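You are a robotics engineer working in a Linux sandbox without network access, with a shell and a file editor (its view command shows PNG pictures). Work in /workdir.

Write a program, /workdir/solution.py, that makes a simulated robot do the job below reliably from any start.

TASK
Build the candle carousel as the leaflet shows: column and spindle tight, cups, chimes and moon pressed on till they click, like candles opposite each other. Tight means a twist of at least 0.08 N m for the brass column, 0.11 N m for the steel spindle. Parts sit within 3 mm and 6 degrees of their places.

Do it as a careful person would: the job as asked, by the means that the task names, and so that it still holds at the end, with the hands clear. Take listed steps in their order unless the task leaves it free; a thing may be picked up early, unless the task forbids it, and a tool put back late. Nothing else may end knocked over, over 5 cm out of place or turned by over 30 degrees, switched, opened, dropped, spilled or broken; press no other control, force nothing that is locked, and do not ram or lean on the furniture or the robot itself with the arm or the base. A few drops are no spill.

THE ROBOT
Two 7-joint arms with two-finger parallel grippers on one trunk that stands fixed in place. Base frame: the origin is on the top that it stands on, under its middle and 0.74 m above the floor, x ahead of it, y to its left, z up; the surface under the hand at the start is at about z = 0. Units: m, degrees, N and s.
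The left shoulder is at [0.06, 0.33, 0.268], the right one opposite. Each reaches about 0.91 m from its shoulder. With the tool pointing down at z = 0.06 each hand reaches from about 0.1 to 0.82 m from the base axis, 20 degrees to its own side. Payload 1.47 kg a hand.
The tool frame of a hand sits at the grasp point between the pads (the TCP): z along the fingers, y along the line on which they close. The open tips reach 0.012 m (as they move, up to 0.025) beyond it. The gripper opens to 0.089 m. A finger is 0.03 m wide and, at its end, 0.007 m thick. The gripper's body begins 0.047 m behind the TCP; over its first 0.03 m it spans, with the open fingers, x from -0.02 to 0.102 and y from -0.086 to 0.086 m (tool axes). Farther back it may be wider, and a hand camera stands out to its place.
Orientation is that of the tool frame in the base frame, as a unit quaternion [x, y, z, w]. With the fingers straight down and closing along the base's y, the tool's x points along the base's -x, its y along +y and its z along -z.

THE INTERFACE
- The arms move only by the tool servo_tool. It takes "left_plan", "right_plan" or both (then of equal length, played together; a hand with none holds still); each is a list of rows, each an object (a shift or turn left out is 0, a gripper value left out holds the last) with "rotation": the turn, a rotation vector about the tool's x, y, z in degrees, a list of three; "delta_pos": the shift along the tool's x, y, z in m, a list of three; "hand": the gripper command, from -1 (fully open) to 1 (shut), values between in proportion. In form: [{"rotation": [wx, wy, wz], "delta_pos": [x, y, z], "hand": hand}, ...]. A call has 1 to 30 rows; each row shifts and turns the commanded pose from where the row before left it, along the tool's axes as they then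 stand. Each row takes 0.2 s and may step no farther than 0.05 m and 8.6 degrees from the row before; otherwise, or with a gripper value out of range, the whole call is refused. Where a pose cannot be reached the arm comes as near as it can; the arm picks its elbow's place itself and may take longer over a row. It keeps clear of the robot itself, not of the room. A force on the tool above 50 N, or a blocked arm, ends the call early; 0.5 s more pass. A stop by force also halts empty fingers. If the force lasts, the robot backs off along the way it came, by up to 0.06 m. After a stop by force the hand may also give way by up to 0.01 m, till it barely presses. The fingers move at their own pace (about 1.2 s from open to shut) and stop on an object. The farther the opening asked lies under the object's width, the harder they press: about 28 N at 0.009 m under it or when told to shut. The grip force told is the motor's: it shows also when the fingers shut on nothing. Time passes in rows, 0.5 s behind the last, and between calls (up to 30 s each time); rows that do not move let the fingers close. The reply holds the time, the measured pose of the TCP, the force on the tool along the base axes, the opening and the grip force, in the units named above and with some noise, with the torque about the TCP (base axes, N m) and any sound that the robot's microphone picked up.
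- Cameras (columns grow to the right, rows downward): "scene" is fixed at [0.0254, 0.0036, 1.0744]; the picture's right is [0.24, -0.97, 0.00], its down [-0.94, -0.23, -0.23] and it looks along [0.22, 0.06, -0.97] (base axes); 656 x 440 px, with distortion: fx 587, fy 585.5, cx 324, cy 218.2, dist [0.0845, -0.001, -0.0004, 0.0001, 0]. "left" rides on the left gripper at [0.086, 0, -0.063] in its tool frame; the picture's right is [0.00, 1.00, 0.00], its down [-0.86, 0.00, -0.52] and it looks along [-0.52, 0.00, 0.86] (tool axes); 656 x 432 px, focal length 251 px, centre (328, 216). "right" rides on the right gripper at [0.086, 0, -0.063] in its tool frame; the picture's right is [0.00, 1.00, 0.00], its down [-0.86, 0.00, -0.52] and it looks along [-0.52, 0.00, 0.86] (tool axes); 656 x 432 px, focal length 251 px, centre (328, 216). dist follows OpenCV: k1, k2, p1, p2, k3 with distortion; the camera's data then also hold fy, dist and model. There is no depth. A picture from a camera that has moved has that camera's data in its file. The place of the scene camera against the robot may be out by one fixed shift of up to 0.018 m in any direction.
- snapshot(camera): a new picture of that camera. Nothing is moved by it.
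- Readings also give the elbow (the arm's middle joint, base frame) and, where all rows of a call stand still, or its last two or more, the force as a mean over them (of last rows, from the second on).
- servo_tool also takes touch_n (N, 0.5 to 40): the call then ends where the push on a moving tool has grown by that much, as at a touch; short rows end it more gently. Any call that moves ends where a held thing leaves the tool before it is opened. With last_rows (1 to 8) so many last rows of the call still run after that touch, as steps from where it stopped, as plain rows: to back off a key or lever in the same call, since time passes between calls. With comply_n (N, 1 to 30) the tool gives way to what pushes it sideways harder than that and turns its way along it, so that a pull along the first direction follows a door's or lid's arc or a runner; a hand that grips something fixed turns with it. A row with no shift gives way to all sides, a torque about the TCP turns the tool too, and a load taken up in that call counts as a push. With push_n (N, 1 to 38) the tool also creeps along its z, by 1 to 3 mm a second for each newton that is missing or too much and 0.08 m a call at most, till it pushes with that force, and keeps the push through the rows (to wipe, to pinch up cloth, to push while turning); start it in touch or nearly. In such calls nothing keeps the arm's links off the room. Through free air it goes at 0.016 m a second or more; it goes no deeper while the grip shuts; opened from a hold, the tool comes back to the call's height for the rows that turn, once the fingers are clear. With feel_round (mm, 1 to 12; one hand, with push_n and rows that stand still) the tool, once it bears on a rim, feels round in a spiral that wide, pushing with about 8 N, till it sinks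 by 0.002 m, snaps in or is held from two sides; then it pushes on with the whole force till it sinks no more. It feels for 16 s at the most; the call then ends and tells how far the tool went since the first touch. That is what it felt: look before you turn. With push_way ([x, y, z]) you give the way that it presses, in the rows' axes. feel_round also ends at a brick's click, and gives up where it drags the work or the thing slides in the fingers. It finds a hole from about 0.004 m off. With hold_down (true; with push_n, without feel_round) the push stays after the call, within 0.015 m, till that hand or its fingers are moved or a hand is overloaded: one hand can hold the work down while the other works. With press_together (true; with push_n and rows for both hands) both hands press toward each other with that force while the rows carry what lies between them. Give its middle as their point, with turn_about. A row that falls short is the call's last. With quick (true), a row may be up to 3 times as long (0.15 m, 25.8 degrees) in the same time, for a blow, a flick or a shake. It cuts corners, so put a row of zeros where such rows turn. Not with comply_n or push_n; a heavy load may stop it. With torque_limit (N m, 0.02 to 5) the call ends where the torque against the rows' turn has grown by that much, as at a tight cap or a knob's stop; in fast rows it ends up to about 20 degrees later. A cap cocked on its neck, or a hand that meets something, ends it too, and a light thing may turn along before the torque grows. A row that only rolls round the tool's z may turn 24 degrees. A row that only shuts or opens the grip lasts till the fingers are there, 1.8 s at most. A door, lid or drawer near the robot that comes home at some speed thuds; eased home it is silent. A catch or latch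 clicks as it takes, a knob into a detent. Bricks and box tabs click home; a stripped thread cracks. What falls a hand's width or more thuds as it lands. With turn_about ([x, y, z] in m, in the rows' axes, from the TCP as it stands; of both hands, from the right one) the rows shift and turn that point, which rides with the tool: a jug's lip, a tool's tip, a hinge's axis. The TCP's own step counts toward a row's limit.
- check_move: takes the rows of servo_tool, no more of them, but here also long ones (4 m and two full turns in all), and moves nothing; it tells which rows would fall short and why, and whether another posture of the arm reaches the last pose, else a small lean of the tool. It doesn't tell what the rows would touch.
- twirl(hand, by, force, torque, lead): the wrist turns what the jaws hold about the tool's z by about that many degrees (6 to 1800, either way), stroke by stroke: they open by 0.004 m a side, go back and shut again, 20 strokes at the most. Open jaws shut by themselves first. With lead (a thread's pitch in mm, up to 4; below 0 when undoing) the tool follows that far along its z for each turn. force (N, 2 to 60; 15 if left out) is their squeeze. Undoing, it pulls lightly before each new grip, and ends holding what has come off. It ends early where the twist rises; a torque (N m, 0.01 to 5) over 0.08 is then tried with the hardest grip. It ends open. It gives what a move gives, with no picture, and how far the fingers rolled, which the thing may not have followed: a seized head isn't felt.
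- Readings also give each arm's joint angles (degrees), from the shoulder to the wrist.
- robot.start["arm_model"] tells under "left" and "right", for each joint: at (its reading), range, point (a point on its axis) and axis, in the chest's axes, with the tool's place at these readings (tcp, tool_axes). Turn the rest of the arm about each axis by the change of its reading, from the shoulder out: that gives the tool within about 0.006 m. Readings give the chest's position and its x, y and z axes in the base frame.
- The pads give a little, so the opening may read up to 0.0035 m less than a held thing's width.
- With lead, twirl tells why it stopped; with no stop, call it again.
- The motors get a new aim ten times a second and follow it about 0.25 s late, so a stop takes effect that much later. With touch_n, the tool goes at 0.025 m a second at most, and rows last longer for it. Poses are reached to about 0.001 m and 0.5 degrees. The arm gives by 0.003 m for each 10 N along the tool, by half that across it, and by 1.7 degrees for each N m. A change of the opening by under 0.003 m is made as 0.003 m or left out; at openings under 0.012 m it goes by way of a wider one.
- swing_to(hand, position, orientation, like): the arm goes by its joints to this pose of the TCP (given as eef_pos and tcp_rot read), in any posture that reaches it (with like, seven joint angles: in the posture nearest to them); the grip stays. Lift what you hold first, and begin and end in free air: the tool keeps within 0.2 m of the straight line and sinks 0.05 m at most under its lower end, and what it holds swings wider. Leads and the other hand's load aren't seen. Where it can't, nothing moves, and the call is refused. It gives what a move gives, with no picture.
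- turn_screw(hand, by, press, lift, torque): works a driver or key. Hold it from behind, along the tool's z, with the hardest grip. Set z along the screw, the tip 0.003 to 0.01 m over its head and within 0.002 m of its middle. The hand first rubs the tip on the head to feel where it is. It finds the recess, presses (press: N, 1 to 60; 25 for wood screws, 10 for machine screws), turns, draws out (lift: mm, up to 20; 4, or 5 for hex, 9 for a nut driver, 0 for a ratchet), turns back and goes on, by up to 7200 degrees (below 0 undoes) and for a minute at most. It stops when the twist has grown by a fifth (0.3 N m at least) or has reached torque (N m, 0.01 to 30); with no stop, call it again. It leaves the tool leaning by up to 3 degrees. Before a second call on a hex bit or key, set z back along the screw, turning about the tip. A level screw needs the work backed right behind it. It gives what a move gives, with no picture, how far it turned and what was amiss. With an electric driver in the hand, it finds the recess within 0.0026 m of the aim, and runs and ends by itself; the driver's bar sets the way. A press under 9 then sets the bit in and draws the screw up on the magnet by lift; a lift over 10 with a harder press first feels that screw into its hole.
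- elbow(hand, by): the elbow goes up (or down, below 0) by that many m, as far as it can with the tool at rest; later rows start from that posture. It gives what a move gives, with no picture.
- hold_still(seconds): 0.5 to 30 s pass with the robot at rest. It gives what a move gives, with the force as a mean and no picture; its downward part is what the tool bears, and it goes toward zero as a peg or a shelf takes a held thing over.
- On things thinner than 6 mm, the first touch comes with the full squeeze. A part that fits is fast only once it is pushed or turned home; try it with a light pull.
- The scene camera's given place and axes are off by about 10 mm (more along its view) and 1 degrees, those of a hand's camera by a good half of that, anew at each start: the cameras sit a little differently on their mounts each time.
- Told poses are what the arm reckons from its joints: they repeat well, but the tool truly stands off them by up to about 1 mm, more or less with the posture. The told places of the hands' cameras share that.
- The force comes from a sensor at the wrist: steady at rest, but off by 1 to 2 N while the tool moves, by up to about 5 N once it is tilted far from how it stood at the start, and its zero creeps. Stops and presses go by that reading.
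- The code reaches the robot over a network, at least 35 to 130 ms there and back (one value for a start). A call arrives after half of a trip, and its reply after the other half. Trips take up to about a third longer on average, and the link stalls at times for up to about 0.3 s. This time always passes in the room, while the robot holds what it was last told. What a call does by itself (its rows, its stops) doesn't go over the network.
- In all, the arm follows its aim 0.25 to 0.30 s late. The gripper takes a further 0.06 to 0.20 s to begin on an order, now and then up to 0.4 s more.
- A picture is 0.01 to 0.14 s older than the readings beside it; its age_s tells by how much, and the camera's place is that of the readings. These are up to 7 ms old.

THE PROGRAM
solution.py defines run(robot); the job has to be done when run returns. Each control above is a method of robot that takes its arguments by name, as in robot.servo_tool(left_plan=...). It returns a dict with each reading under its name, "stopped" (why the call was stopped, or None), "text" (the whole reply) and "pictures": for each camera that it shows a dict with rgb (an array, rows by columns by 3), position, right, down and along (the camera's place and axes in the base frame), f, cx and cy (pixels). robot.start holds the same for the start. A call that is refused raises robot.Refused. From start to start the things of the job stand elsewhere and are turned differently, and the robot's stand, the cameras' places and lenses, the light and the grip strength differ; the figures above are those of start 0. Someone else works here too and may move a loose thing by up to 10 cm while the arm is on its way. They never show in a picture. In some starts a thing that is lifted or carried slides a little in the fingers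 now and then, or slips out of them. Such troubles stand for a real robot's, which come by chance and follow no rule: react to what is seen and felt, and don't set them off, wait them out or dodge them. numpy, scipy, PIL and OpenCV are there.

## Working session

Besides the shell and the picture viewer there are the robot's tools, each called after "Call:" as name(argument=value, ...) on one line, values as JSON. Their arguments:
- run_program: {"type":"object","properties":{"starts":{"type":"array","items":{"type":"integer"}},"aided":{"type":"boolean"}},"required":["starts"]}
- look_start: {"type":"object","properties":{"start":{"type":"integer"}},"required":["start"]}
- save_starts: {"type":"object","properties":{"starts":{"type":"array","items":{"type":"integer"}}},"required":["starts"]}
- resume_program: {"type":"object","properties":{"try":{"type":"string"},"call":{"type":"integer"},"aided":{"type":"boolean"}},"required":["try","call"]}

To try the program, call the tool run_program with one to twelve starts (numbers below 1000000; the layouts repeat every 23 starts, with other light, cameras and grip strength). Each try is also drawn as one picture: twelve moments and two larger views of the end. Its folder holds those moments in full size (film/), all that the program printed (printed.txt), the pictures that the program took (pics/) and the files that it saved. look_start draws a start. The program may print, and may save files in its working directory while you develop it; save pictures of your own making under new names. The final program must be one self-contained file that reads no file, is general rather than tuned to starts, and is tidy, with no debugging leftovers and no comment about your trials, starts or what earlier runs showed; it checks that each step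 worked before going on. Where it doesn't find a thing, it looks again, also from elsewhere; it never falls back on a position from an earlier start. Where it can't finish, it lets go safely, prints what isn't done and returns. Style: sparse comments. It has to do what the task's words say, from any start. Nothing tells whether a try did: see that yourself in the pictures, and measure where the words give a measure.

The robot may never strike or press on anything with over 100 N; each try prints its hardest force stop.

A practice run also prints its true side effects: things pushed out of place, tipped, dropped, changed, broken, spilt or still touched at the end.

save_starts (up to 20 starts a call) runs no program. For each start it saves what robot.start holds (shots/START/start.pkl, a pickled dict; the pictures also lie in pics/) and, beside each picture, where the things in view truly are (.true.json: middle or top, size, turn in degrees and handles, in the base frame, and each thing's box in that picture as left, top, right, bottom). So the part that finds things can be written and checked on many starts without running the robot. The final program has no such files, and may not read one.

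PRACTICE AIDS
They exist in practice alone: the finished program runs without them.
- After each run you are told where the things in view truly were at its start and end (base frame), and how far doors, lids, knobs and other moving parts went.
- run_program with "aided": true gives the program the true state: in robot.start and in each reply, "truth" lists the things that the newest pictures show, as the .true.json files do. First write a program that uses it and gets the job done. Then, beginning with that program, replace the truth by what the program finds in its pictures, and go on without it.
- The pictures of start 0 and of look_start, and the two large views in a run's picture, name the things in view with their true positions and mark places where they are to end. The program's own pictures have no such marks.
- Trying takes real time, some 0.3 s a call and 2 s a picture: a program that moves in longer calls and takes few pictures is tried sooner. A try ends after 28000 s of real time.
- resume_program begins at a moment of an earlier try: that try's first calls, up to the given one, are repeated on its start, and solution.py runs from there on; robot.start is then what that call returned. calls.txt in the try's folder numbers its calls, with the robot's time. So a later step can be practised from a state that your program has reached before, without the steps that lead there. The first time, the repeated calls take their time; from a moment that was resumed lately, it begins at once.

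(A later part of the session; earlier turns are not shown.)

```bash
cd /workdir; wc -l dev/src/*.py; grep -n "PAR" dev/src/*.py
```

```text
   125 dev/src/a_geo.py
   164 dev/src/b_shape.py
   104 dev/src/c_parts.py
   110 dev/src/d_kin.py
   203 dev/src/e_fit.py
   165 dev/src/f_space.py
   241 dev/src/g_hand.py
   166 dev/src/h_find.py
   218 dev/src/i_scene.py
   115 dev/src/j_grasp.py
   134 dev/src/k_plan.py
   590 dev/src/l_cell.py
  2335 total
dev/src/e_fit.py:20:PAR = [3, 0.008, 1.5, 1.0, 0.0, 600, 3]
dev/src/e_fit.py:95:        light -= cv2.GaussianBlur(light, (0, 0), PAR[0])
dev/src/e_fit.py:98:        return cv2.GaussianBlur(field[..., :2] / (field[..., 2:] + PAR[1] ** 2), (0, 0), PAR[2])
dev/src/h_find.py:60:                contrast = (1 - PAR[4]) * np.maximum(contrast, PAR[3] * streak) + PAR[4] * (contrast + PAR[3] * streak) / 2
dev/src/h_find.py:122:            n = (PAR[5] if shape.turned else 200) // (1 + upright)
dev/src/h_find.py:131:            poses, scores = self.climb(shape, poses, sigma, 0.004, PAR[6] * keep)
dev/src/k_plan.py:5:PARKED = np.array([-4.0, -49, 4, 144, 3, 85, 148])
dev/src/k_plan.py:76:            costs[hold.family] = (cheapest(seatings(hand, part, hold, inv(hold.T), PARKED), 2) or [np.inf])[0]
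```

```bash
cd /workdir; cat dev/ex/dbg.py; cat dev/mock.sh; cat dev/det.sh
```

```text
np.set_printoptions(precision=1,suppress=True,linewidth=200)
os.makedirs('raw',exist_ok=True); os.makedirs('ev',exist_ok=True)
_LOG=open('log.txt','w',buffering=1); _R=None
def log(*a): print('#%d t%.0f'%(_R.n,_R.t),*a,file=_LOG)
_print=print
def print(*a,**k):
    _print(*a,**k)
    if not k: log('PRINT',*a)
class Rec:
    def __init__(s,robot): s.r=robot; s.Refused=robot.Refused; s.start=robot.start; s.n=0; s.t=robot.start.get('time',0); s.last=robot.start; s.truth=robot.start.get('truth'); s.seen=set()
    def __getattr__(s,name):
        def f(**k):
            if time.time()-_T0>CAP: raise TimeoutError('cap')
            try: r=getattr(s.r,name)(**k)
            except s.r.Refused as e:
                log('REFUSED',name,k.get('hand'),str(e)[:70],np.round(k.get('like',0)),'from',np.round(s.last.get(k.get('hand','')+'_joint angles',0))); raise
            s.n+=1; s.t=r.get('time',s.t)
            if name not in s.seen: s.seen.add(name); log('keys',name,list(r.keys()))
            if name=='snapshot':
                s.truth=r.get('truth'); s.file=os.path.abspath('raw/%04d.png'%s.n); cv2.imwrite(s.file,r['pictures'][k['camera']]['rgb'][:,:,::-1],[cv2.IMWRITE_PNG_COMPRESSION,1]); log('  . snap',k['camera'])
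            else:
                s.last=r; h=k.get('hand') or ('left' if 'left_plan' in k else 'right')
                extra=[l for l in r['text'].split('\n') if l and not l.startswith(('left_','right_','time','chest')) and 'joints allow' not in l]
                e=' | '.join(extra).replace('the force on the tool changed by as much as was asked','TOUCH').replace("the commanded pose now lies on the row's line, as far along as the tool got",'').replace('the commanded pose is now the measured one','=')
                q=np.array(r[h+'_joint angles'])
                log('  .',name[:5],h[0],np.array(r[h+'_eef_pos'])*1000,'F',np.array(r.get(h+'_mean force',r[h+'_contact_force'])),'Mz %.2f'%r[h+'_moment'][2],'o %.1f'%(r[h+'_opening']*1000),
                    ('q %s off %.0f'%(q.round().astype(int),np.abs(q-k['like']).max()) if 'like' in k else ''),*(['!!',e[:300]] if e else []))
            return r
        return f
NAMES={'bar':'bell bar','hub':'hub','base':'base'}
def true_of(part):
    ts=[t for t in (_R.truth or []) if (part.kind.split()[0] in t['name'])]
    if not ts: return ''
    t=min(ts,key=lambda t:norm(np.array(t['centre'])-part.middle())); return 'TRUE d%s y%s t%s'%((part.middle()-t['centre'])*1000,t['yaw'],t['tilt'])
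_vi=View.__init__
def _init(s,p,m): _vi(s,p,m); _FILES[id(s.rgb)]=_R.file
View.__init__=_init
def traced(cls,name,after=None,keep=False):
    f=getattr(cls,name)
    def g(s,*a,**k):
        if keep: dump((s,a,k),'ev/%04d_%s.pkl'%(_R.n,name))
        brief=[getattr(x,'name',None) or getattr(x,'kind',None) or (x if isinstance(x,str) else '') for x in (s,*a)]
        log('>',name,*filter(None,brief)); c=time.process_time()
        try: r=f(s,*a,**k)
        except Trouble as e: log('< %s TROUBLE'%name,e); raise
        c=time.process_time()-c
        if after: log('<',name,after(r,s,*a,**k),'cpu %.1f'%c if c>1 else '')
        return r
    setattr(cls,name,g)
def _parts(s): return ''.join('\n      %s %s m%.2f %s'%(p.kind,pr(p.T),p.merit,true_of(p)) for p in s.parts)
traced(Cell,'survey',lambda r,s:'wall %.3f missing %s'%(s.wall.T[1,3],s.missing())+_parts(s))
traced(Cell,'search',lambda r,s,*a:s.missing())
traced(Scene,'identify',lambda r,s,v:'%d views, missing %s'%(len(v),s.missing()),True)
traced(Scene,'locate_fixtures',lambda r,s,v:r,True)
traced(Cell,'inspect',lambda r,s,p:'%d views m%.2f'%(len(r[1]),p.merit)+(' -> %s m%.2f moved %s %s'%(pr(r[0].T),r[0].merit,dv(p.T,r[0].T),true_of(r[0])) if r[0] else ' GONE'))
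traced(Cell,'fetch',lambda r,s,k:r and r.name,True)
traced(Cell,'pick',lambda r,s,h,p,v,g,*a:'grasp %s w%.1f fam %s lean %.0f'%(g.centre*1000,g.width*1000,g.family,tilt_of(h.T@inv(DOWN))),True)
for _n in ('hand_over','set_down','drag','bring','place','recheck','find_carousel','recover','screw','approach'): traced(Cell,_n,None,_n in('place','hand_over'))
traced(Cell,'check_carousel',lambda r,s,v:'%s %s %.2f/%.2f'%(r,pr(s.base.T),*rating(v,s.base,s.solids())),True)
traced(Cell,'measure',lambda r,s,h,v,host=None,e=():'%.2f slid %s'%(r,dv(inv(h.grasp.T),h.grip))+(' host %s %.2f'%(pr(host.T),rating([*v,*e],host,s.solids())[0]) if host else ''),True)
traced(Cell,'follow_slide',lambda r,s,h,v:'%.2f slid %s'%(r,dv(inv(h.grasp.T),h.grip)),True)
traced(Cell,'bites',lambda r,s,*a:r)
traced(Cell,'insert',lambda r,s,h,host,seat,o:'%s left %s'%(r,(h.tool[:3,3]-(host.T@seat@inv(h.grip))[:3,3])*1000),True)
traced(Cell,'sits',lambda r,s,p,v:'%s %s %.2f %s'%(r,pr(p.T),rating(v,p,s.solids())[0],true_of(p)),True)
_travel=Hand.travel
def _tr(s,way,*a):
    c=time.process_time(); r=_travel(s,way,*a)
    if not r or time.process_time()-c>3: log('travel',s.name,r,'cpu %.1f'%(time.process_time()-c))
    return r
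Hand.travel=_tr
_run=run
RESUME=STOP=None; CAP=4000; _T0=time.time(); MOST=99
def run(robot):
    global _R
    _R=Rec(robot); t=time.time(); cells=[]; init=Cell.__init__
    def made(s,r):
        if RESUME:
            c,a,k=load(RESUME,_R); s.__dict__.update(c.__dict__)
            for h in s.hands.values(): h.cell=s; h.aim=None
            s.call('hold_still',seconds=0.5); Cell.survey=lambda s:None
        else: init(s,r)
        if STOP:
            old=Cell.fetch; Cell.fetch=lambda s,kind:old(s,kind) if kind!=STOP else 1/0
        rec=Cell.recover; n=[0]
        def counted(s):
            n[0]+=1
            if n[0]>MOST: raise TimeoutError('troubles')
            rec(s)
        Cell.recover=counted
        cells.append(s)
    Cell.__init__=made
    try: _run(_R)
    except Exception as e: print('ERR',repr(e),[(f.name,f.lineno) for f in traceback.extract_tb(e.__traceback__) if f.name not in 'fg'][-6:])
    print('end: unfitted',len(cells[0].unfitted()),'calls',_R.n,'t %.0f wall %.0f cpu %.0f'%(_R.t,time.time()-t,time.process_time()))
export OMP_NUM_THREADS=1; cd /workdir; (timeout 540 python3 -u dev/mock.py "${1:-[0,1,2,3,4,6,7]}" > /tmp/a.txt 2>&1 & timeout 540 python3 -u dev/mock.py "${2:-[10,13,14,16,17,19,20,22]}" > /tmp/b.txt 2>&1; wait); cat /tmp/a.txt /tmp/b.txt | grep -v '^GAVE' | uniq -c | sed -e 's/chi\/r chi\/r cup\/l cup\/l cup\/l cup\/l pur\/l pur\/l whi\/l whi\/l/../; s/survey\[9, 8\] col\/l roll... //; s/spi\/l roll... //' | cut -c1-260
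export OMP_NUM_THREADS=1 OPENBLAS_NUM_THREADS=1; cd /workdir
(python3 dev/t_det.py "SETS[:8]" > /tmp/a.txt 2>&1 & python3 dev/t_det.py "SETS[8:]" > /tmp/b.txt 2>&1; wait); cat /tmp/a.txt /tmp/b.txt | grep -v ratings | cut -c1-420
```

```bash
cd /workdir; cat dev/src/e_fit.py dev/src/h_find.py
```

```text
# ---------------------------------------------------------------- pictures and edge fitting

def adjoint(T):
    R = T[:3, :3]
    return np.block([[R, cross_matrix(T[:3, 3]) @ R], [np.zeros((3, 3)), R]])


def spread(mm, degrees):
    return np.r_[np.broadcast_to(mm, 3) * MM, np.radians(np.broadcast_to(degrees, 3))]


def doubt(mm, degrees, pivot=np.eye(4)):
    """How firmly a pose is known, from its spread along and about the axes of a pivot that is fixed to it."""
    scaled = adjoint(inv(pivot)) / spread(mm, degrees)[:, None]
    return scaled.T @ scaled


PAR = [3, 0.008, 1.5, 1.0, 0.0, 600, 3]


class Pose:
    def __init__(self, T=np.eye(4)):
        self.T = T


class Body(Pose):
    def __init__(self, shape, T=np.eye(4)):
        super().__init__(T)
        self.shape = shape

    def middle(self):
        return apply(self.T, self.shape.middle)

    def skin(self, most=9999):
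        return apply(self.T, self.shape.skin[::1 + len(self.shape.skin) // most])


def hidden(eye, points, others):
    """Which of the points the others hide from the eye."""
    rays, reach, hid = unit(points - eye), norm(points - eye), np.zeros(len(points), bool)
    for other in others:
        to_middle = other.middle() - eye
        near = ~hid & (norm(to_middle - (rays @ to_middle)[:, None] * rays) < other.shape.radius)
        near &= reach > norm(to_middle) - other.shape.radius
        if near.any():
            back = inv(other.T)
            hid[near] = other.shape.crossing(apply(back, eye), apply(back, points[near])) < 0.995
    return hid


class View:
    """One picture; mount corrects the told place of the camera on its hand, error that of the hand."""

    def __init__(self, picture, mount):
        self.rgb = cv2.GaussianBlur(picture["rgb"].astype(np.float32), (0, 0), 0.6)
        axes = np.c_[picture["right"], picture["down"], picture["along"]]
        self.told = frame(Rotation.from_matrix(axes).as_matrix(), picture["position"])
        self.f, self.centre = picture["f"], np.array([picture["cx"], picture["cy"]]) - 0.5
        self.size = np.array(self.rgb.shape[1::-1])
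        self.mount, self.error = mount, Pose()
        self.gripper, self.fingers, self.screens, self.masks = None, [], [], {}

    def camera(self, riding=False):
        return self.told @ self.mount.T if riding else self.told @ self.mount.T @ self.error.T

    def eye(self):
        return self.camera()[:3, 3]

    def pixels(self, local):
        return local[..., :2] / np.maximum(local[..., 2:], 1e-3) * self.f + self.centre

    def project(self, points):
        return self.pixels(apply(inv(self.camera()), points))

    def within(self, uv, margin=3):
        return ((uv > margin) & (uv < self.size - 1 - margin)).all(-1)

    def ground(self, uv, z):
        """Where the pixels' rays meet the level z."""
        C = self.camera()
        rays = np.c_[(np.atleast_2d(uv) - self.centre) / self.f, np.ones(np.size(uv) // 2)] @ C[:3, :3].T
        return C[:3, 3] + rays * (z - C[2, 3]) / np.minimum(rays[:, 2:], -1e-3)

    def sample(self, uv, image=None):
        uv = uv.astype(np.float32)
        return cv2.remap(self.rgb if image is None else image, uv[..., 0], uv[..., 1], cv2.INTER_LINEAR,
                         borderMode=cv2.BORDER_REPLICATE)

    def streaks(self):
        """Sharp edges, however faint, as a blurred field of their doubled directions; soft shadows are left out."""
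        light = np.log(self.rgb + 25)
        light -= cv2.GaussianBlur(light, (0, 0), PAR[0])
        x, y = (cv2.Sobel(light, -1, *order) / 8 for order in ((1, 0), (0, 1)))
        field = cv2.GaussianBlur(np.dstack([(x * x - y * y).mean(2), (2 * x * y).mean(2), (x * x + y * y).mean(2)]), (0, 0), 1)
        return cv2.GaussianBlur(field[..., :2] / (field[..., 2:] + PAR[1] ** 2), (0, 0), PAR[2])

    def covered(self, others):
        """Pixels in which the robot or the others hide the table."""
        key = tuple(others)
        if key not in self.masks:
            uv = np.stack(np.meshgrid(*(np.arange(4, n, 8) for n in self.size)), -1)
            hid = hidden(self.eye(), self.ground(uv.reshape(-1, 2), 0.002), [self.gripper, *self.screens, *others])
            self.masks[key] = cv2.dilate(hid.reshape(uv.shape[:2]).astype(np.uint8), np.ones((3, 3), np.uint8))
        return cv2.resize(self.masks[key] * np.uint8(255), tuple(self.size)) > 200

    def contour(self, body, others=(), most=260):
        T = inv(self.camera()) @ body.T
        if T[2, 3] + body.shape.radius < 0.02:
            return np.zeros(0, int), np.zeros(0)
        index, trust = body.shape.contour(inv(T)[:3, 3], most)
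        local = apply(T, body.shape.at[index])
        seen = self.within(self.pixels(local)) & (local[:, 2] > 0.02)
        index, trust = index[seen], trust[seen]
        others = [o for o in (*self.fingers, *self.screens, *others) if o is not body]
        seen = ~hidden(self.eye(), apply(body.T, body.shape.at[index]), others)
        return index[seen], trust[seen]

    def lines(self, body, index):
        """The samples in the camera's frame, their pixels and the outward normals there."""
        T = inv(self.camera(body in self.fingers)) @ body.T
        local = apply(T, body.shape.at[index])
        uv = self.pixels(local)
        run = unit(self.pixels(local + 1e-4 * body.shape.tangent[index] @ T[:3, :3].T) - uv)
        out = self.pixels(local + 1e-4 * body.shape.out[index] @ T[:3, :3].T) - uv
        normal = run[:, ::-1] * (1, -1)
        return local, uv, normal * np.where((normal * out).sum(1, keepdims=True) < 0, -1, 1)

    def edges(self, uv, normal, reach, tone):
        """Offset and strength (0 to 1) of the likeliest edge across each sample."""
        steps = np.arange(-np.ceil(reach) - 1.5, np.ceil(reach) + 1.6, 0.5)
        line = uv[:, None] + steps[:, None] * normal[:, None]
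        side = normal[:, None, ::-1] * (1, -1)
        colour = (self.sample(line) + self.sample(line + side) + self.sample(line - side)) / 3
        change = colour[:, 2:] - colour[:, :-2]
        slope, level = norm(change), colour[:, 1:-1] + 25
        relative = change / level
        contrast = np.sqrt(relative.mean(2) ** 2 + 9 * relative.var(2))
        contrast[change.sum(2) * tone[:, None] > 0] = 0
        before, here, after = slope[:, :-2], slope[:, 1:-1], slope[:, 2:]
        offset = steps[2:-2] + 0.25 * np.clip((before - after) / np.minimum(before - 2 * here + after, -1e-6), -1, 1)
        strength = contrast[:, 1:-1] ** 2 / (contrast[:, 1:-1] ** 2 + 0.05 ** 2) * ((here >= before) & (here > after))
        merit = strength * (1 + 0.15 * np.log(contrast[:, 1:-1] + 1e-3)) * np.exp(-0.7 * (offset / reach) ** 2)
        best = np.arange(len(uv)), merit.argmax(1)
        return offset[best], strength[best]


def fit(sights, doubts, others=(), reaches=(6, 4, 3, 2, 1.5, 1.5), most=260):
    """Moves the poses that are in doubt until the bodies' edges lie on those in the views; sights are (view, body)."""
    free, first = list(doubts), [pose.T for pose in doubts]
    bodies = list(dict.fromkeys([*others, *(b for v, b in sights if b not in v.fingers)]))
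    for reach in reaches:
        matches = []
        for view, body in sights:
            index, trust = view.contour(body, bodies, most)
            if len(index) > 5:
                _, uv, normal = view.lines(body, index)
                offset, strength = view.edges(uv, normal, reach, body.shape.tones(index, trust))
                weight = strength * trust * min(1, 60 / len(index))
                matches.append((view, body, index, uv + offset[:, None] * normal, normal, weight, trust > 0.5))
        for _ in range(2):
            H = block_diag(*doubts.values())
            g = H @ np.concatenate([untwist(inv(pose.T) @ T) for pose, T in zip(free, first)])
            for view, body, index, found, normal, weight, outer in matches:
                riding = body in view.fingers
                T = inv(view.camera(riding)) @ body.T
                local = apply(T, body.shape.at[index])
                miss = ((found - view.pixels(local)) * normal).sum(1)
                a = view.f / local[:, 2:] * np.c_[normal, -(normal * local[:, :2]).sum(1) / local[:, 2]]
                J, links = np.c_[a, np.cross(local, a)], np.zeros((6, len(g)))
                for pose, link in ((body, adjoint(T)), (view.mount, -np.eye(6)), (view.error, -np.eye(6) * (not riding))):
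                    if pose in free:
                        links[:, 6 * free.index(pose):6 * free.index(pose) + 6] = link
                w = weight / (0.35 * reach) ** 2 / (1 + (miss / (0.45 * reach)) ** 2)
                # An outline may look a little wider or narrower than it is, which tells nothing of its distance.
                swell, blur = w * outer, 0.35 + 0.15 * MM * view.f / local[:, 2].mean()
                weighted = links.T @ (J.T * w - np.outer(swell @ J, swell) / (swell.sum() + blur ** -2))
                H += weighted @ J @ links
                g += weighted @ miss
            for pose, step in zip(free, np.linalg.solve(H, g).reshape(-1, 6)):
                pose.T = pose.T @ twist(step)


def agreement(view, body, others=(), tolerance=0.8):
    """How much of the body's outline lies on edges in the view (0 to 1), and how long it is in samples."""
    index, trust = view.contour(body, others)
    index, trust = index[trust > 0.5], trust[trust > 0.5]
    if len(index) < 6:
        return 0.0, 0
    _, uv, normal = view.lines(body, index)
    offset, strength = view.edges(uv, normal, 2 * tolerance, body.shape.tones(index, trust))
    rare = np.exp(8 * (normal @ normal.T - 1)).sum(1) ** -0.7
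    return float(np.average(strength * np.exp(-0.5 * (offset / tolerance) ** 2), weights=rare)), len(index)


def rating(views, body, others=(), tolerance=0.8):
    """How well the body's outline lies on edges in the views (0 to 1), and how many full views that rests on."""
    found = np.array([agreement(view, body, others, tolerance) for view in views]).reshape(-1, 2)
    reach = np.array([norm(view.eye() - body.middle()) for view in views])
    weight = np.minimum(1, found[:, 1] / 50) * np.minimum(1, 0.3 / reach) ** 2
    return found[:, 0] @ weight / (weight.sum() + 1e-9), weight.sum()


# ---------------------------------------------------------------- finding things

# Weights on log red, green and blue by which each material stands out from wood.
TINTS = {"brass": (-2.8, 5.6, -2.8), "copper": (3.3, -4.3, 1), "purple": (2, -4, 2), "black": (-2, -1, 2),
         "pale": (-5.5, -2.2, 5.5), "dull": (0, 0, -3.5), "pine": (-4, 6, 0), "paper": (-2.5, 0.5, 2.5)}


class Search:
    """Looks for things of one material in several views."""

    def __init__(self, views, material, screens=()):
        self.views, self.rng, self.images = views, np.random.default_rng(0), []
        weights = np.float32([TINTS[material], TINTS["pale"], (1, 1, 1)])
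        for view in views:
            light = np.log(cv2.GaussianBlur(view.rgb, (0, 0), 0.5) + 8)
            image = cv2.transform(light, weights)
            if material in ("pale", "dull"):
                image[..., 0] -= 4 * np.maximum(0, light @ np.float32(TINTS["purple"]) - 0.7)
            image[view.covered(screens)] = np.nan
            self.images.append(image)

    def near(self, point, most=5):
        """The same search in the closest views that show the point."""
        ball = point + 0.015 * SIGHTS[None, ::20]
        shown = [i for i in range(len(self.views)) if np.isfinite(self.tint(i, ball)).mean() > 0.4]
        shown = sorted(shown, key=lambda i: norm(self.views[i].eye() - point))[:most]
        search = copy.copy(self)
        search.views, search.images = [self.views[i] for i in shown], [self.images[i] for i in shown]
        return search

    def sample(self, i, uv):
        uv = uv.astype(np.float32)
        return cv2.remap(self.images[i], uv[..., 0], uv[..., 1], cv2.INTER_LINEAR, borderValue=(np.nan,) * 3)

    def tint(self, i, points):
        return self.sample(i, self.views[i].project(points))[..., 0]

    def score(self, shape, poses, width):
        """How well the shape's outline parts the material from its surroundings in each of the poses."""
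        points, normals, lengths = shape.silhouettes
        pairs = np.concatenate([points - width * normals, points + width * normals], 1).astype(np.float32)
        total = np.zeros(len(poses))
        for i, view in enumerate(self.views):
            T = (inv(view.camera()) @ poses).astype(np.float32)
            middle = T[:, :3, :3] @ shape.middle + T[:, :3, 3]
            sight = ((-middle[:, None] @ T[:, :3, :3])[:, 0] @ SIGHTS.T).argmax(1)
            uv = view.pixels(pairs[sight] @ T[:, :3, :3].transpose(0, 2, 1) + T[:, None, :3, 3]).astype(np.float32)
            step = np.subtract(*np.split(self.sample(i, uv), 2, 1))
            contrast = np.clip(step[..., 0], -0.3, 1)
            if shape.radius < 0.06:
                # Metal also shows glints and dark reflections.
                other = np.minimum(1, np.maximum(step[..., 1], np.abs(step[..., 2])))
                contrast += np.maximum(0, np.where(contrast > -0.3, 0.7 * other - contrast, 0))
                inner, outer = np.split(uv, 2, 1)
                x, y = np.moveaxis(outer - inner, 2, 0)
                streak = view.sample((inner + outer) / 2, view.streaks)
                streak = (streak[..., 0] * (x * x - y * y) + streak[..., 1] * 2 * x * y) / (x * x + y * y + 1e-6)
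                contrast = (1 - PAR[4]) * np.maximum(contrast, PAR[3] * streak) + PAR[4] * (contrast + PAR[3] * streak) / 2
            total += np.nan_to_num(contrast - 0.3).mean(1) * lengths[sight] * np.minimum(1, 0.3 / norm(middle))
        return total

    def climb(self, shape, poses, sigma, width, lines, rounds=7):
        """The best of the poses that are unlike each other, each improved by random steps of sigma that shrink."""
        poses, kept = poses[np.argsort(-self.score(shape, poses, width))[:40 * lines]], []
        size = min(shape.radius, 0.06)
        marks = np.c_[poses[:, :3, :3] @ shape.middle + poses[:, :3, 3], size * poses[:, :3, 2],
                      size * poses[:, :3, 0] * shape.turned]
        for i in range(len(poses)):
            if len(kept) < lines and (not kept or norm(marks[kept] - marks[i]).min() > 0.4 * size):
                kept.append(i)
        poses = poses[kept]
        for scale in np.geomspace(1, 0.25, rounds):
            step = self.rng.normal(size=(len(poses), 36, 6)) * sigma * scale * self.rng.random((len(poses), 36, 1))
            step[:, 0] = 0
            tries = jogged(np.repeat(poses, 36, 0), shape.middle, step.reshape(-1, 6))
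            scores = self.score(shape, tries, width * scale ** 0.7).reshape(-1, 36)
            poses, best = tries[36 * np.arange(len(poses)) + scores.argmax(1)], scores.max(1)
        return poses[np.argsort(-best)], np.sort(best)[::-1]

    def standing(self, shape, xs, ys, yaws=(0,)):
        """Likely poses of a large thing that stands on the table."""
        grid = np.array(list(itertools.product(np.arange(*xs, 0.014), np.arange(*ys, 0.014), yaws)))
        poses = np.tile(np.eye(4), (len(grid), 1, 1))
        poses[:, :3, :3], poses[:, :2, 3] = Rotation.from_euler("z", grid[:, 2:], degrees=True).as_matrix(), grid[:, :2]
        return self.climb(shape, poses, spread((10, 10, 0), (0, 0, 3)), 0.012, lines=6)[0]

    def seeds(self, floor, xs, ys):
        """Places in the area where the views agree that the material shows, the clearest first."""
        grid = np.stack(np.meshgrid(np.arange(*xs, 0.005), np.arange(*ys, 0.005), [0.0]), -1)[:, :, 0]
        grid[..., 2] = floor(grid)
        heights = np.array([0.005, 0.014, 0.03, 0.055])
        points = np.vstack([grid + height * EZ for height in heights]).astype(np.float32)
        total, count = np.zeros(points.shape[:2]), np.zeros(points.shape[:2])
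        for view, image in zip(self.views, self.images):
            tint = image[..., 0]
            if np.isnan(tint[::8, ::8]).all():
                continue
            usual = np.nanmedian(tint[::8, ::8])
            small = np.clip(np.nan_to_num(tint[2::4, 2::4] - usual) * 30 + 128, 0, 255).astype(np.uint8)
            usual = usual + (cv2.resize(cv2.medianBlur(small, 25).astype(np.float32), tint.shape[::-1]) - 128) / 30
            local = apply(inv(view.camera()), points)
            uv = view.pixels(local).astype(np.float32)
            shown = cv2.remap(np.clip(tint - usual, 0.1, 0.8), uv[..., 0], uv[..., 1], cv2.INTER_LINEAR, borderValue=np.nan)
            weight = ~np.isnan(shown) * np.minimum(1, 0.35 / norm(local)) ** 2
            total += np.nan_to_num(np.log(10 * shown)) * weight
            count += weight
        levels = np.array([cv2.GaussianBlur(level ** 3, (0, 0), 1.0) for level in np.split(total / (count + 0.7), 4)])
        clear = levels.max(0)
        peaks = (clear == cv2.dilate(clear, np.ones((7, 7), np.uint8))) & (clear > 0.25)
        return (grid[peaks] + heights[levels.argmax(0)[peaks], None] * EZ)[np.argsort(-clear[peaks])]

    def lying(self, kind, seed, floor):
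        """Likely shapes and poses of a part at the seed: upright, in a hole, in its other rests, and leaning."""
        whole, level, found = shape_of(kind), KINDS[kind][2], []
        downs, share = whole.rests
        ways = [(whole, True, 0, 1), (whole, False, 0, 2), (whole, False, 0.4, 1)]
        if level and floor(seed) > 0.016:
            ways.append((shape_of(kind, level), True, 0, 1))
        for shape, upright, scatter, keep in ways:
            n = (PAR[5] if shape.turned else 200) // (1 + upright)
            down = unit(downs[self.rng.choice(len(downs), n, p=share) * (not upright)] + scatter * self.rng.normal(size=(n, 3)))
            tilts = Rotation.from_rotvec(unit(np.cross(down, -EZ) + (1e-9, 0, 0)) * np.radians(angle(down, -EZ))[:, None])
            poses = np.tile(np.eye(4), (n, 1, 1))
            poses[:, :3, :3] = (Rotation.from_euler("z", self.rng.uniform(0, 7, (n, 1))) * tilts).as_matrix()
            inner = (shape.middle + shape.skin[self.rng.integers(len(shape.skin), size=n)]) / 2
            poses[:, :3, 3] = seed + 0.004 * self.rng.normal(size=(n, 3)) - (poses[:, :3, :3] @ inner[:, :, None])[..., 0]
            poses[:, 2, 3] -= hovering(shape, poses, floor)
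            sigma = spread((6, 6, 5), 20) if scatter else spread((6, 6, 0), (0, 0, 20) if upright else (6, 6, 20))
            poses, scores = self.climb(shape, poses, sigma, 0.004, PAR[6] * keep)
            found += [(score, shape, T) for score, T in zip(scores[:keep], poses)]
        return [(shape, T) for score, shape, T in found if score > max(0, 0.65 * max(f[0] for f in found))]

    def spun(self, shape, T):
        """Likely poses that come of T by a good turn about one of the shape's own axes."""
        axes = T[:3, :3].T[self.rng.integers(3 if shape.turned else 2, size=400)]
        step = np.c_[0.003 * self.rng.normal(size=(400, 3)), axes * self.rng.uniform(0.5, 5.8, (400, 1))]
        poses = jogged(np.tile(T, (400, 1, 1)), shape.skin.mean(0), step)
        return self.climb(shape, poses, spread(4, 20), 0.003, 8)[0][:3]

    def parted(self, body, others):
        """The share of the body's outline along which the material ends."""
        shares = []
        for i, view in enumerate(self.views):
            index, trust = view.contour(body, others, 140)
            if (trust == 1).sum() > 5:
                local, _, normal = view.lines(body, index[trust == 1])
                across = np.c_[normal, np.zeros(len(normal))] * 0.002
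                inside, outside = self.sample(i, view.pixels(np.stack([local - across, local + across])))[..., 0]
                shares += list(np.clip((inside - outside) / 0.4, 0, 1)[np.isfinite(inside - outside)])
        return np.sum(shares) / (len(shares) + 10)


def jogged(poses, pivot, steps):
    """Each pose shifted, and turned about its point pivot, along the base's axes."""
    out = poses.copy()
    out[:, :3, :3] = Rotation.from_rotvec(steps[:, 3:]).as_matrix() @ poses[:, :3, :3]
    out[:, :3, 3] += steps[:, :3] + (poses[:, :3, :3] - out[:, :3, :3]) @ pivot
    return out


def hovering(shape, poses, floor):
    """How high the shape is above what lies under it."""
    corners = shape.skin[::1 + len(shape.skin) // 80] @ poses[:, :3, :3].transpose(0, 2, 1) + poses[:, None, :3, 3]
    return (corners[..., 2] - floor(corners)).min(1)
```

```bash
cd /workdir; cat dev/src/l_cell.py | sed -n 1,330p
```

```text
# ---------------------------------------------------------------- the job

# Where each hand looks to survey its side of the table: x, the distance to its side, and the heading toward the middle.
SURVEY = [(0.32, 0.04, 20), (0.3, 0.04, 110), (0.33, 0.24, 80), (0.3, 0.27, 0), (0.45, 0.27, 0), (0.4, 0.25, -60),
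          (0.24, 0.2, 170), (0.11, 0.16, 160), (0.15, 0.44, 170)]
FIRM = 0.165  # N m, safely over the twist that either thread needs
PECKS = np.vstack([circle(0, 0, n=1), circle(0.55 * MM, 0, n=5)[[0, 2, 4, 1, 3]], circle(MM, 0, n=7)[[1, 4, 0, 3, 6, 2, 5]]])


class Cell(Scene):
    def __init__(self, robot):
        super().__init__()
        self.robot, self.clicked, self.failures, self.rng = robot, False, 0, np.random.default_rng(0)
        self.last_seen, self.flaws = None, []
        self.hands = {name: Hand(self, name, robot.start["arm_model"][name]) for name in HANDS}
        for hand in self.hands.values():
            hand.read(robot.start)

    def call(self, name, **arguments):
        reply = getattr(self.robot, name)(**arguments)
        self.clicked |= any(sound in str(reply.get("heard")) for sound in ("snap", "click"))
        if "left_eef_pos" in reply:
            for hand in self.hands.values():
                hand.read(reply)
        for hand in self.hands.values():
            if hand.held and (hand.opening < hand.grasp.width / 2 or "left the tool" in str(reply["stopped"])):
                part, hand.held, hand.aim = hand.held, None, hand.T
                self.parts.remove(part)
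                self.last_seen = part.middle() * (1, 1, 0)
                raise Trouble(f"the {part.kind} slipped out of the fingers")
        return reply

    def luck(self):
        """After failures, choices are varied."""
        return self.rng.random() * min(self.failures, 3) * 0.4

    def nearest(self, point):
        return sorted(self.hands.values(), key=lambda hand: norm(hand.arm.shoulder - point))

    # ------------------------------------------------------------ looking

    def look(self, hand, points, distance, heading=None, leans=(0, 20), unlike=(), subjects=()):
        if heading is None:
            heading = yaw_of(hand.T @ inv(DOWN)) + 100 * self.luck()
        options = viewpoints(hand, np.atleast_2d(points), distance, heading, leans, unlike, subjects)
        for number, (T, way) in enumerate(itertools.islice(options, 7)):
            if hand.travel(way, 12 if number < 5 else 60):
                if apart(T, hand.T)[0] > 0.003:
                    hand.line(T)
                return hand.snap()
        return None

    def look_round(self, points, distance, count, subjects=(), leans=(0, 20, 40)):
        """Views of the points from several sides."""
        middle, views = np.atleast_2d(points).mean(0), []
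        for hand in self.nearest(middle):
            if hand.held or len(views) == count:
                continue
            hand.other.park(middle)
            while len(views) < count:
                view = self.look(hand, points, distance, None, leans, [v.eye() for v in views], subjects)
                if not view:
                    break
                views.append(view)
        return views

    def scan(self, hand, looks, distance, turned=0):
        hand.other.park()
        hand.jaws(WIDE)
        for x, aside, heading in looks:
            if aside * hand.side < self.wall.T[1, 3]:
                if view := self.look(hand, (x, aside * hand.side, 0.02), distance, turned - heading * hand.side, (0,)):
                    yield view

    def survey(self):
        left, right = self.hands.values()
        views = [hand.snap() for hand in (left, right)]
        for hand, view in zip((left, right), views):
            hand.calibrate(view)
        self.locate_wall(views)
        for turned in (0, 40, -40):
            views = list(self.scan(right, SURVEY, 0.27, turned))
            for view in self.scan(left, SURVEY, 0.27, turned):
                views.append(view)
                self.locate_wall(views[-4:])
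            if self.locate_fixtures(views):
                self.locate_wall(views)
                return self.search(views)
        raise Trouble("the base and the boards weren't found")

    def inspect(self, part):
        """Measures a loose part anew from close by, or forgets it if it isn't there; gives it and the views."""
        views = self.look_round(part.skin(24), 0.12 + part.shape.radius, 2, [part])
        self.parts.remove(part)
        self.last_seen = part.middle()
        searches = [self.searching(views, material) for material in KINDS[part.kind][0].split()]
        best = max((self.judge(search, part.kind, part.shape, part.T) for search in searches), key=merit_of)
        for number, search in enumerate(searches * 3):
            if views and (best.merit < 0.55 or number == 0 and (best.merit < 0.7 or tilt_of(best.T) > 8)):
                best = self.match(search, [part.kind], part.middle(), best)
        if best.merit < 0.45 or self.taken(best.skin()):
            return None, views
        self.parts.append(best)
        return best, views

    def search(self, views=(), kind=None):
        """Looks for missing parts in the views and round the last place; for the kind also all over, ever closer."""
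        def more_views():
            yield views
            if self.last_seen is not None:
                yield self.look_round(self.last_seen * (1, 1, 0) + 0.03 * EZ, 0.26, 4)
            first = self.last_seen if self.last_seen is not None else -EY
            for distance, looks in ((0.24, [(x, y, 50 + heading) for x, y, heading in SURVEY]),
                                    (0.19, [(x, y, heading) for y in (0.08, 0.24, 0.4) for x in (0.1, 0.27, 0.44)
                                            for heading in (0, 120)])):
                for hand in self.nearest(first):
                    if kind and not self.loose(kind):
                        yield list(self.scan(hand, looks, distance, 100 * self.luck()))

        batches = more_views()
        while self.missing() and (batch := next(batches, None)) is not None:
            known = list(self.parts)
            if batch:
                self.identify(batch)
            for part in [part for part in self.parts if part not in known and part.merit < 0.68]:
                self.inspect(part)
        self.last_seen = None

    def check_carousel(self, views):
        """Measures the carousel anew, and looks for it if it isn't where it was."""
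        base, before = self.base, self.base.T
        fit([(view, base) for view in views], {base: doubt((2, 2, 0.2), (0.03, 0.03, 0.7))}, self.solids(), (4, 3, 2, 1.5))
        merit, weight = rating(views, base, self.solids())
        if merit < 0.45 and weight > 0.2:
            base.T = before
            return False
        self.settle()
        return True

    def find_carousel(self):
        """Looks for the carousel round its last place, of which the hands keep well clear meanwhile."""
        before, ratings = self.base.T, {}
        self.clutter = [Body(Solid([rod(190, 0, self.top() / MM, n=12)], 30), before)]
        try:
            views = self.look_round(self.base.middle(), 0.33 + self.top() / 2, 3, self.parts)
        finally:
            self.clutter = []
        if self.check_carousel(views):
            return
        found = self.locate_base(views).T
        for yaw in sorted(range(0, 360, 90), key=lambda yaw: apart(found @ turn(EZ, yaw), before)[1]):
            self.base.T = found @ turn(EZ, yaw)
            self.settle()
            ratings[yaw] = sum(rating(views, part, self.solids(), 2)[0] for part in self.carousel()) - 0.05 * len(ratings)
        self.base.T = found @ turn(EZ, max(ratings, key=ratings.get))
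        if not self.check_carousel(views):
            self.base.T = before
            self.settle()
            raise Trouble("the carousel wasn't found")

    def host_doubt(self, host):
        if host.kind == "hub":
            return doubt((0.8, 0.8, 0.6), (2.5, 2.5, 6), shift(*HUB_PIVOT))
        return host.doubt((0.9, 0.9, 0.6), 0.2, 2 if host.kind == "bar" else 0.4)

    def face(self, part, views):
        """Finds how the hub or the bar is turned, which may be far from how it was; vanes tell the hub's sockets apart."""
        riders = [rider for rider in self.parts if rider.host is part]
        others, widest = self.solids(part, *riders), 12 if part.kind == "bar" else 180 if riders else 36

        def merit(T):
            bodies = [Body(part.shape, T), *(Body(rider.shape, T @ rider.seat) for rider in riders)]
            merits = [rating(views, body, others + bodies, 1.5 if body is bodies[0] else 3)[0] for body in bodies]
            return (merits[0] + np.mean(merits)) / 2

        if (least := merit(part.T) + 0.06) < 0.76:
            best = max((part.T @ turn(EZ, yaw) for yaw in range(-widest, widest + 1, 4)), key=merit)
            part.T = best if merit(best) > least else part.T
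        self.see_host(part, views)
        for rider in riders:
            rider.T = part.T @ rider.seat

    def follow_slide(self, hand, views):
        """Takes over where the held part is seen, if views from two sides show that it has slid between the pads."""
        part, pads = hand.held, frame(hand.grasp.T[:3, :3], hand.grasp.centre)
        others = self.solids(part)

        def refined(T):
            seen = Part(part.kind, T)
            fit([(view, seen) for view in views], {seen: hand.grasp.doubt(1.5, 2.5), **view_doubts(views[1:], 1.2)}, others)
            seen.merit = min(rating([view], seen, others)[0] for view in views) / 2 + rating(views, seen, others)[0] / 2
            return seen

        if len(views) < 2 or (still := refined(part.T)).merit > 0.68:
            return
        slides = itertools.product(np.arange(-9, 10, 3) * MM, np.arange(-6, 13, 3) * MM, range(-30, 31, 6))
        tries = [part.T @ pads @ shift(x, 0, z) @ turn(EY, a) @ inv(pads) for x, z, a in slides]
        tries.sort(key=lambda T: -rating(views, Body(part.shape, T), others, 2.5)[0])
        best = max(map(refined, tries[:6]), key=merit_of)
        if best.merit > max(0.45, still.merit + 0.1):
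            part.T, hand.grip = best.T, inv(hand.tool) @ best.T

    def measure(self, hand, views, host, earlier):
        """Measures how the part sits in the hand, and where its host is, in the frame of the first view."""
        part = hand.held
        doubts = {part: hand.grasp.doubt(1.5, 3), host: self.host_doubt(host),
                  **view_doubts(views[1:], 1.5), **view_doubts(earlier, 0.3)}
        fit([(view, part) for view in views] + [(view, host) for view in (*views, *earlier)], doubts, self.solids())
        hand.grip = inv(hand.tool) @ part.T
        self.keep_turn(host)
        return rating(views, part, self.solids())[0]

    def see_host(self, host, views):
        fit([(view, host) for view in views], {host: self.host_doubt(host), **view_doubts(views[1:], 1.2)}, self.solids())
        self.keep_turn(host)

    # ------------------------------------------------------------ fetching

    def choose(self, kind):
        """A loose part of the kind, freshly seen."""
        for _ in range(4):
            if not self.loose(kind):
                self.search((), kind)
            if not self.loose(kind):
                break
            part, views = self.inspect(min(self.loose(kind), key=lambda p: abs(p.T[1, 3]) - (15 < tilt_of(p.T) < 45) + self.luck()))
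            if part:
                return part, views
            self.search(views)
        raise Trouble(f"no {kind} was found")

    def approach(self, hand, part, grasp, run):
        """Goes the last stretch to the grasp, feeling its way, and closes."""
        goal = part.T @ grasp.T
        hand.line(goal @ shift(0, 0, -min(run, 0.025)), step=0.015)
        hand.backing = run
        if hand.line(goal, step=0.005, touch_n=6):
            if apart(goal, hand.tool)[0] > 0.003:
                raise Trouble(f"the fingers met something on their way to the {part.kind}")
            hand.move(-0.0006 * goal[:3, 2])
        hand.close_on(part, grasp)

    def pick(self, hand, part, views, grasp, way, run):
        hand.withdraw()
        hand.jaws(grasp.wide)
        hand.follow(way)
        hand.line(part.T @ grasp.T @ shift(0, 0, -run))
        view, before = hand.snap(), part.middle()
        fit([(v, part) for v in (view, *views)], {part: part.doubt(1.5, 2, 3), **view_doubts(views, 0.6)},
            self.solids(), (4, 3, 2, 1.5))
        merit, weight = rating([view], part, self.solids())
        if norm(part.middle() - before) > 0.004 or merit < 0.35 and weight > 0.3:
            raise Trouble(f"the {part.kind} isn't where it was")
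        pivot = None if part.shape is shape_of(part.kind) else apply(part.T, (0, 0, 0.012 - part.T[2, 3]))
        self.approach(hand, part, grasp, run)
        if Space(hand).sweep([moved(hand.T, 0.004 * EZ), moved(hand.T, 0.15 * EZ)], hand.opening) > 0:
            hand.backing = 0.0
        hand.lift(0.003 if hand.backing and pivot is None else 0.017, pivot)
        hand.withdraw()

    def hand_over(self, giver):
        taker, part = giver.other, giver.held
        taker.park()
        plan = cheapest(meetings(giver, part, giver.grasp, giver.grip, fitting_costs(taker, part)), 3)
        if not plan:
            raise Trouble(f"the {part.kind} can't be handed over")
        _, hold, tool, way = plan
        giver.follow(way)
        giver.line(tool)
        views = [giver.snap()]
        goal = part.T @ hold.T
        taker.jaws(hold.wide)
        taker.follow(Space(taker).way([goal @ shift(0, 0, -0.05), goal], hold.wide, margin=0.001))
        seen = Part(part.kind, part.T)
        for run in (0.05, 0.022):
            taker.line(seen.T @ hold.T @ shift(0, 0, -run))
            taker.backing = 0.05 - run
            views.append(taker.snap())
            if len(views) == 2:
                self.follow_slide(giver, views)
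                seen.T = part.T
            fit([(view, seen) for view in views], {seen: seen.doubt(1.5, 2, 2), **view_doubts(views[:1], 1.2)},
                self.solids(part), (5, 4, 3, 2, 1.5))
        if rating(views, seen, self.solids(part))[0] < 0.35:
            raise Trouble(f"the {part.kind} isn't in the hand as it was")
        self.approach(taker, seen, hold, 0.022)
        giver.let_go()
        giver.backing, taker.backing = 0.05, 0.0
        self.parts[self.parts.index(part)] = seen
        giver.withdraw()
        return taker

    def fetch(self, kind):
        """Brings a part of the kind into a hand that can fit it and gives that hand, or only lays it out better."""
        part, views = self.choose(kind)

        def direct(hand):
            fitting = fitting_costs(hand, part)
            for cost, hold, *rest in picks(hand, part, holds_of(kind), lambda hold: fitting(hold) < np.inf):
                yield cost + fitting(hold), hold, *rest

        def indirect(hand):
            def usable(grasp):
                return grasp.fits(part.shape) and any(takeovers(kind, grasp, inv(grasp.T), fitting))

            fitting = fitting_costs(hand.other, part)
            for cost, grasp, *rest in itertools.islice(picks(hand, part, pinches_of(part), usable), 6):
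                if meeting := next(meetings(hand, part, grasp, inv(grasp.T), fitting), None):
                    yield cost + meeting[0], grasp, *rest

        def anyhow(hand):
            return picks(hand, part, pinches_of(part), lambda grasp: grasp.fits(part.shape))

        def dragging(hand):
            return drags(hand, part)

        hands = [hand for hand in self.nearest(part.middle()) if norm(hand.arm.shoulder - part.middle()) < 0.85]
        for (options, tries), hand in itertools.product(((direct, 6), (indirect, 3), (anyhow, 6), (dragging, 3)), hands):
            hand.other.park(part.middle())
            if plan := cheapest(options(hand), tries):
                if options is dragging:
                    return self.drag(hand, part, *plan[1:])
                self.pick(hand, part, views, *plan[1:])
                return hand if options is direct else self.hand_over(hand) if options is indirect else self.set_down(hand)
        raise Trouble(f"the {kind} lies where it can't be grasped")

    def drag(self, hand, part, tool, by, way):
        hand.withdraw()
```

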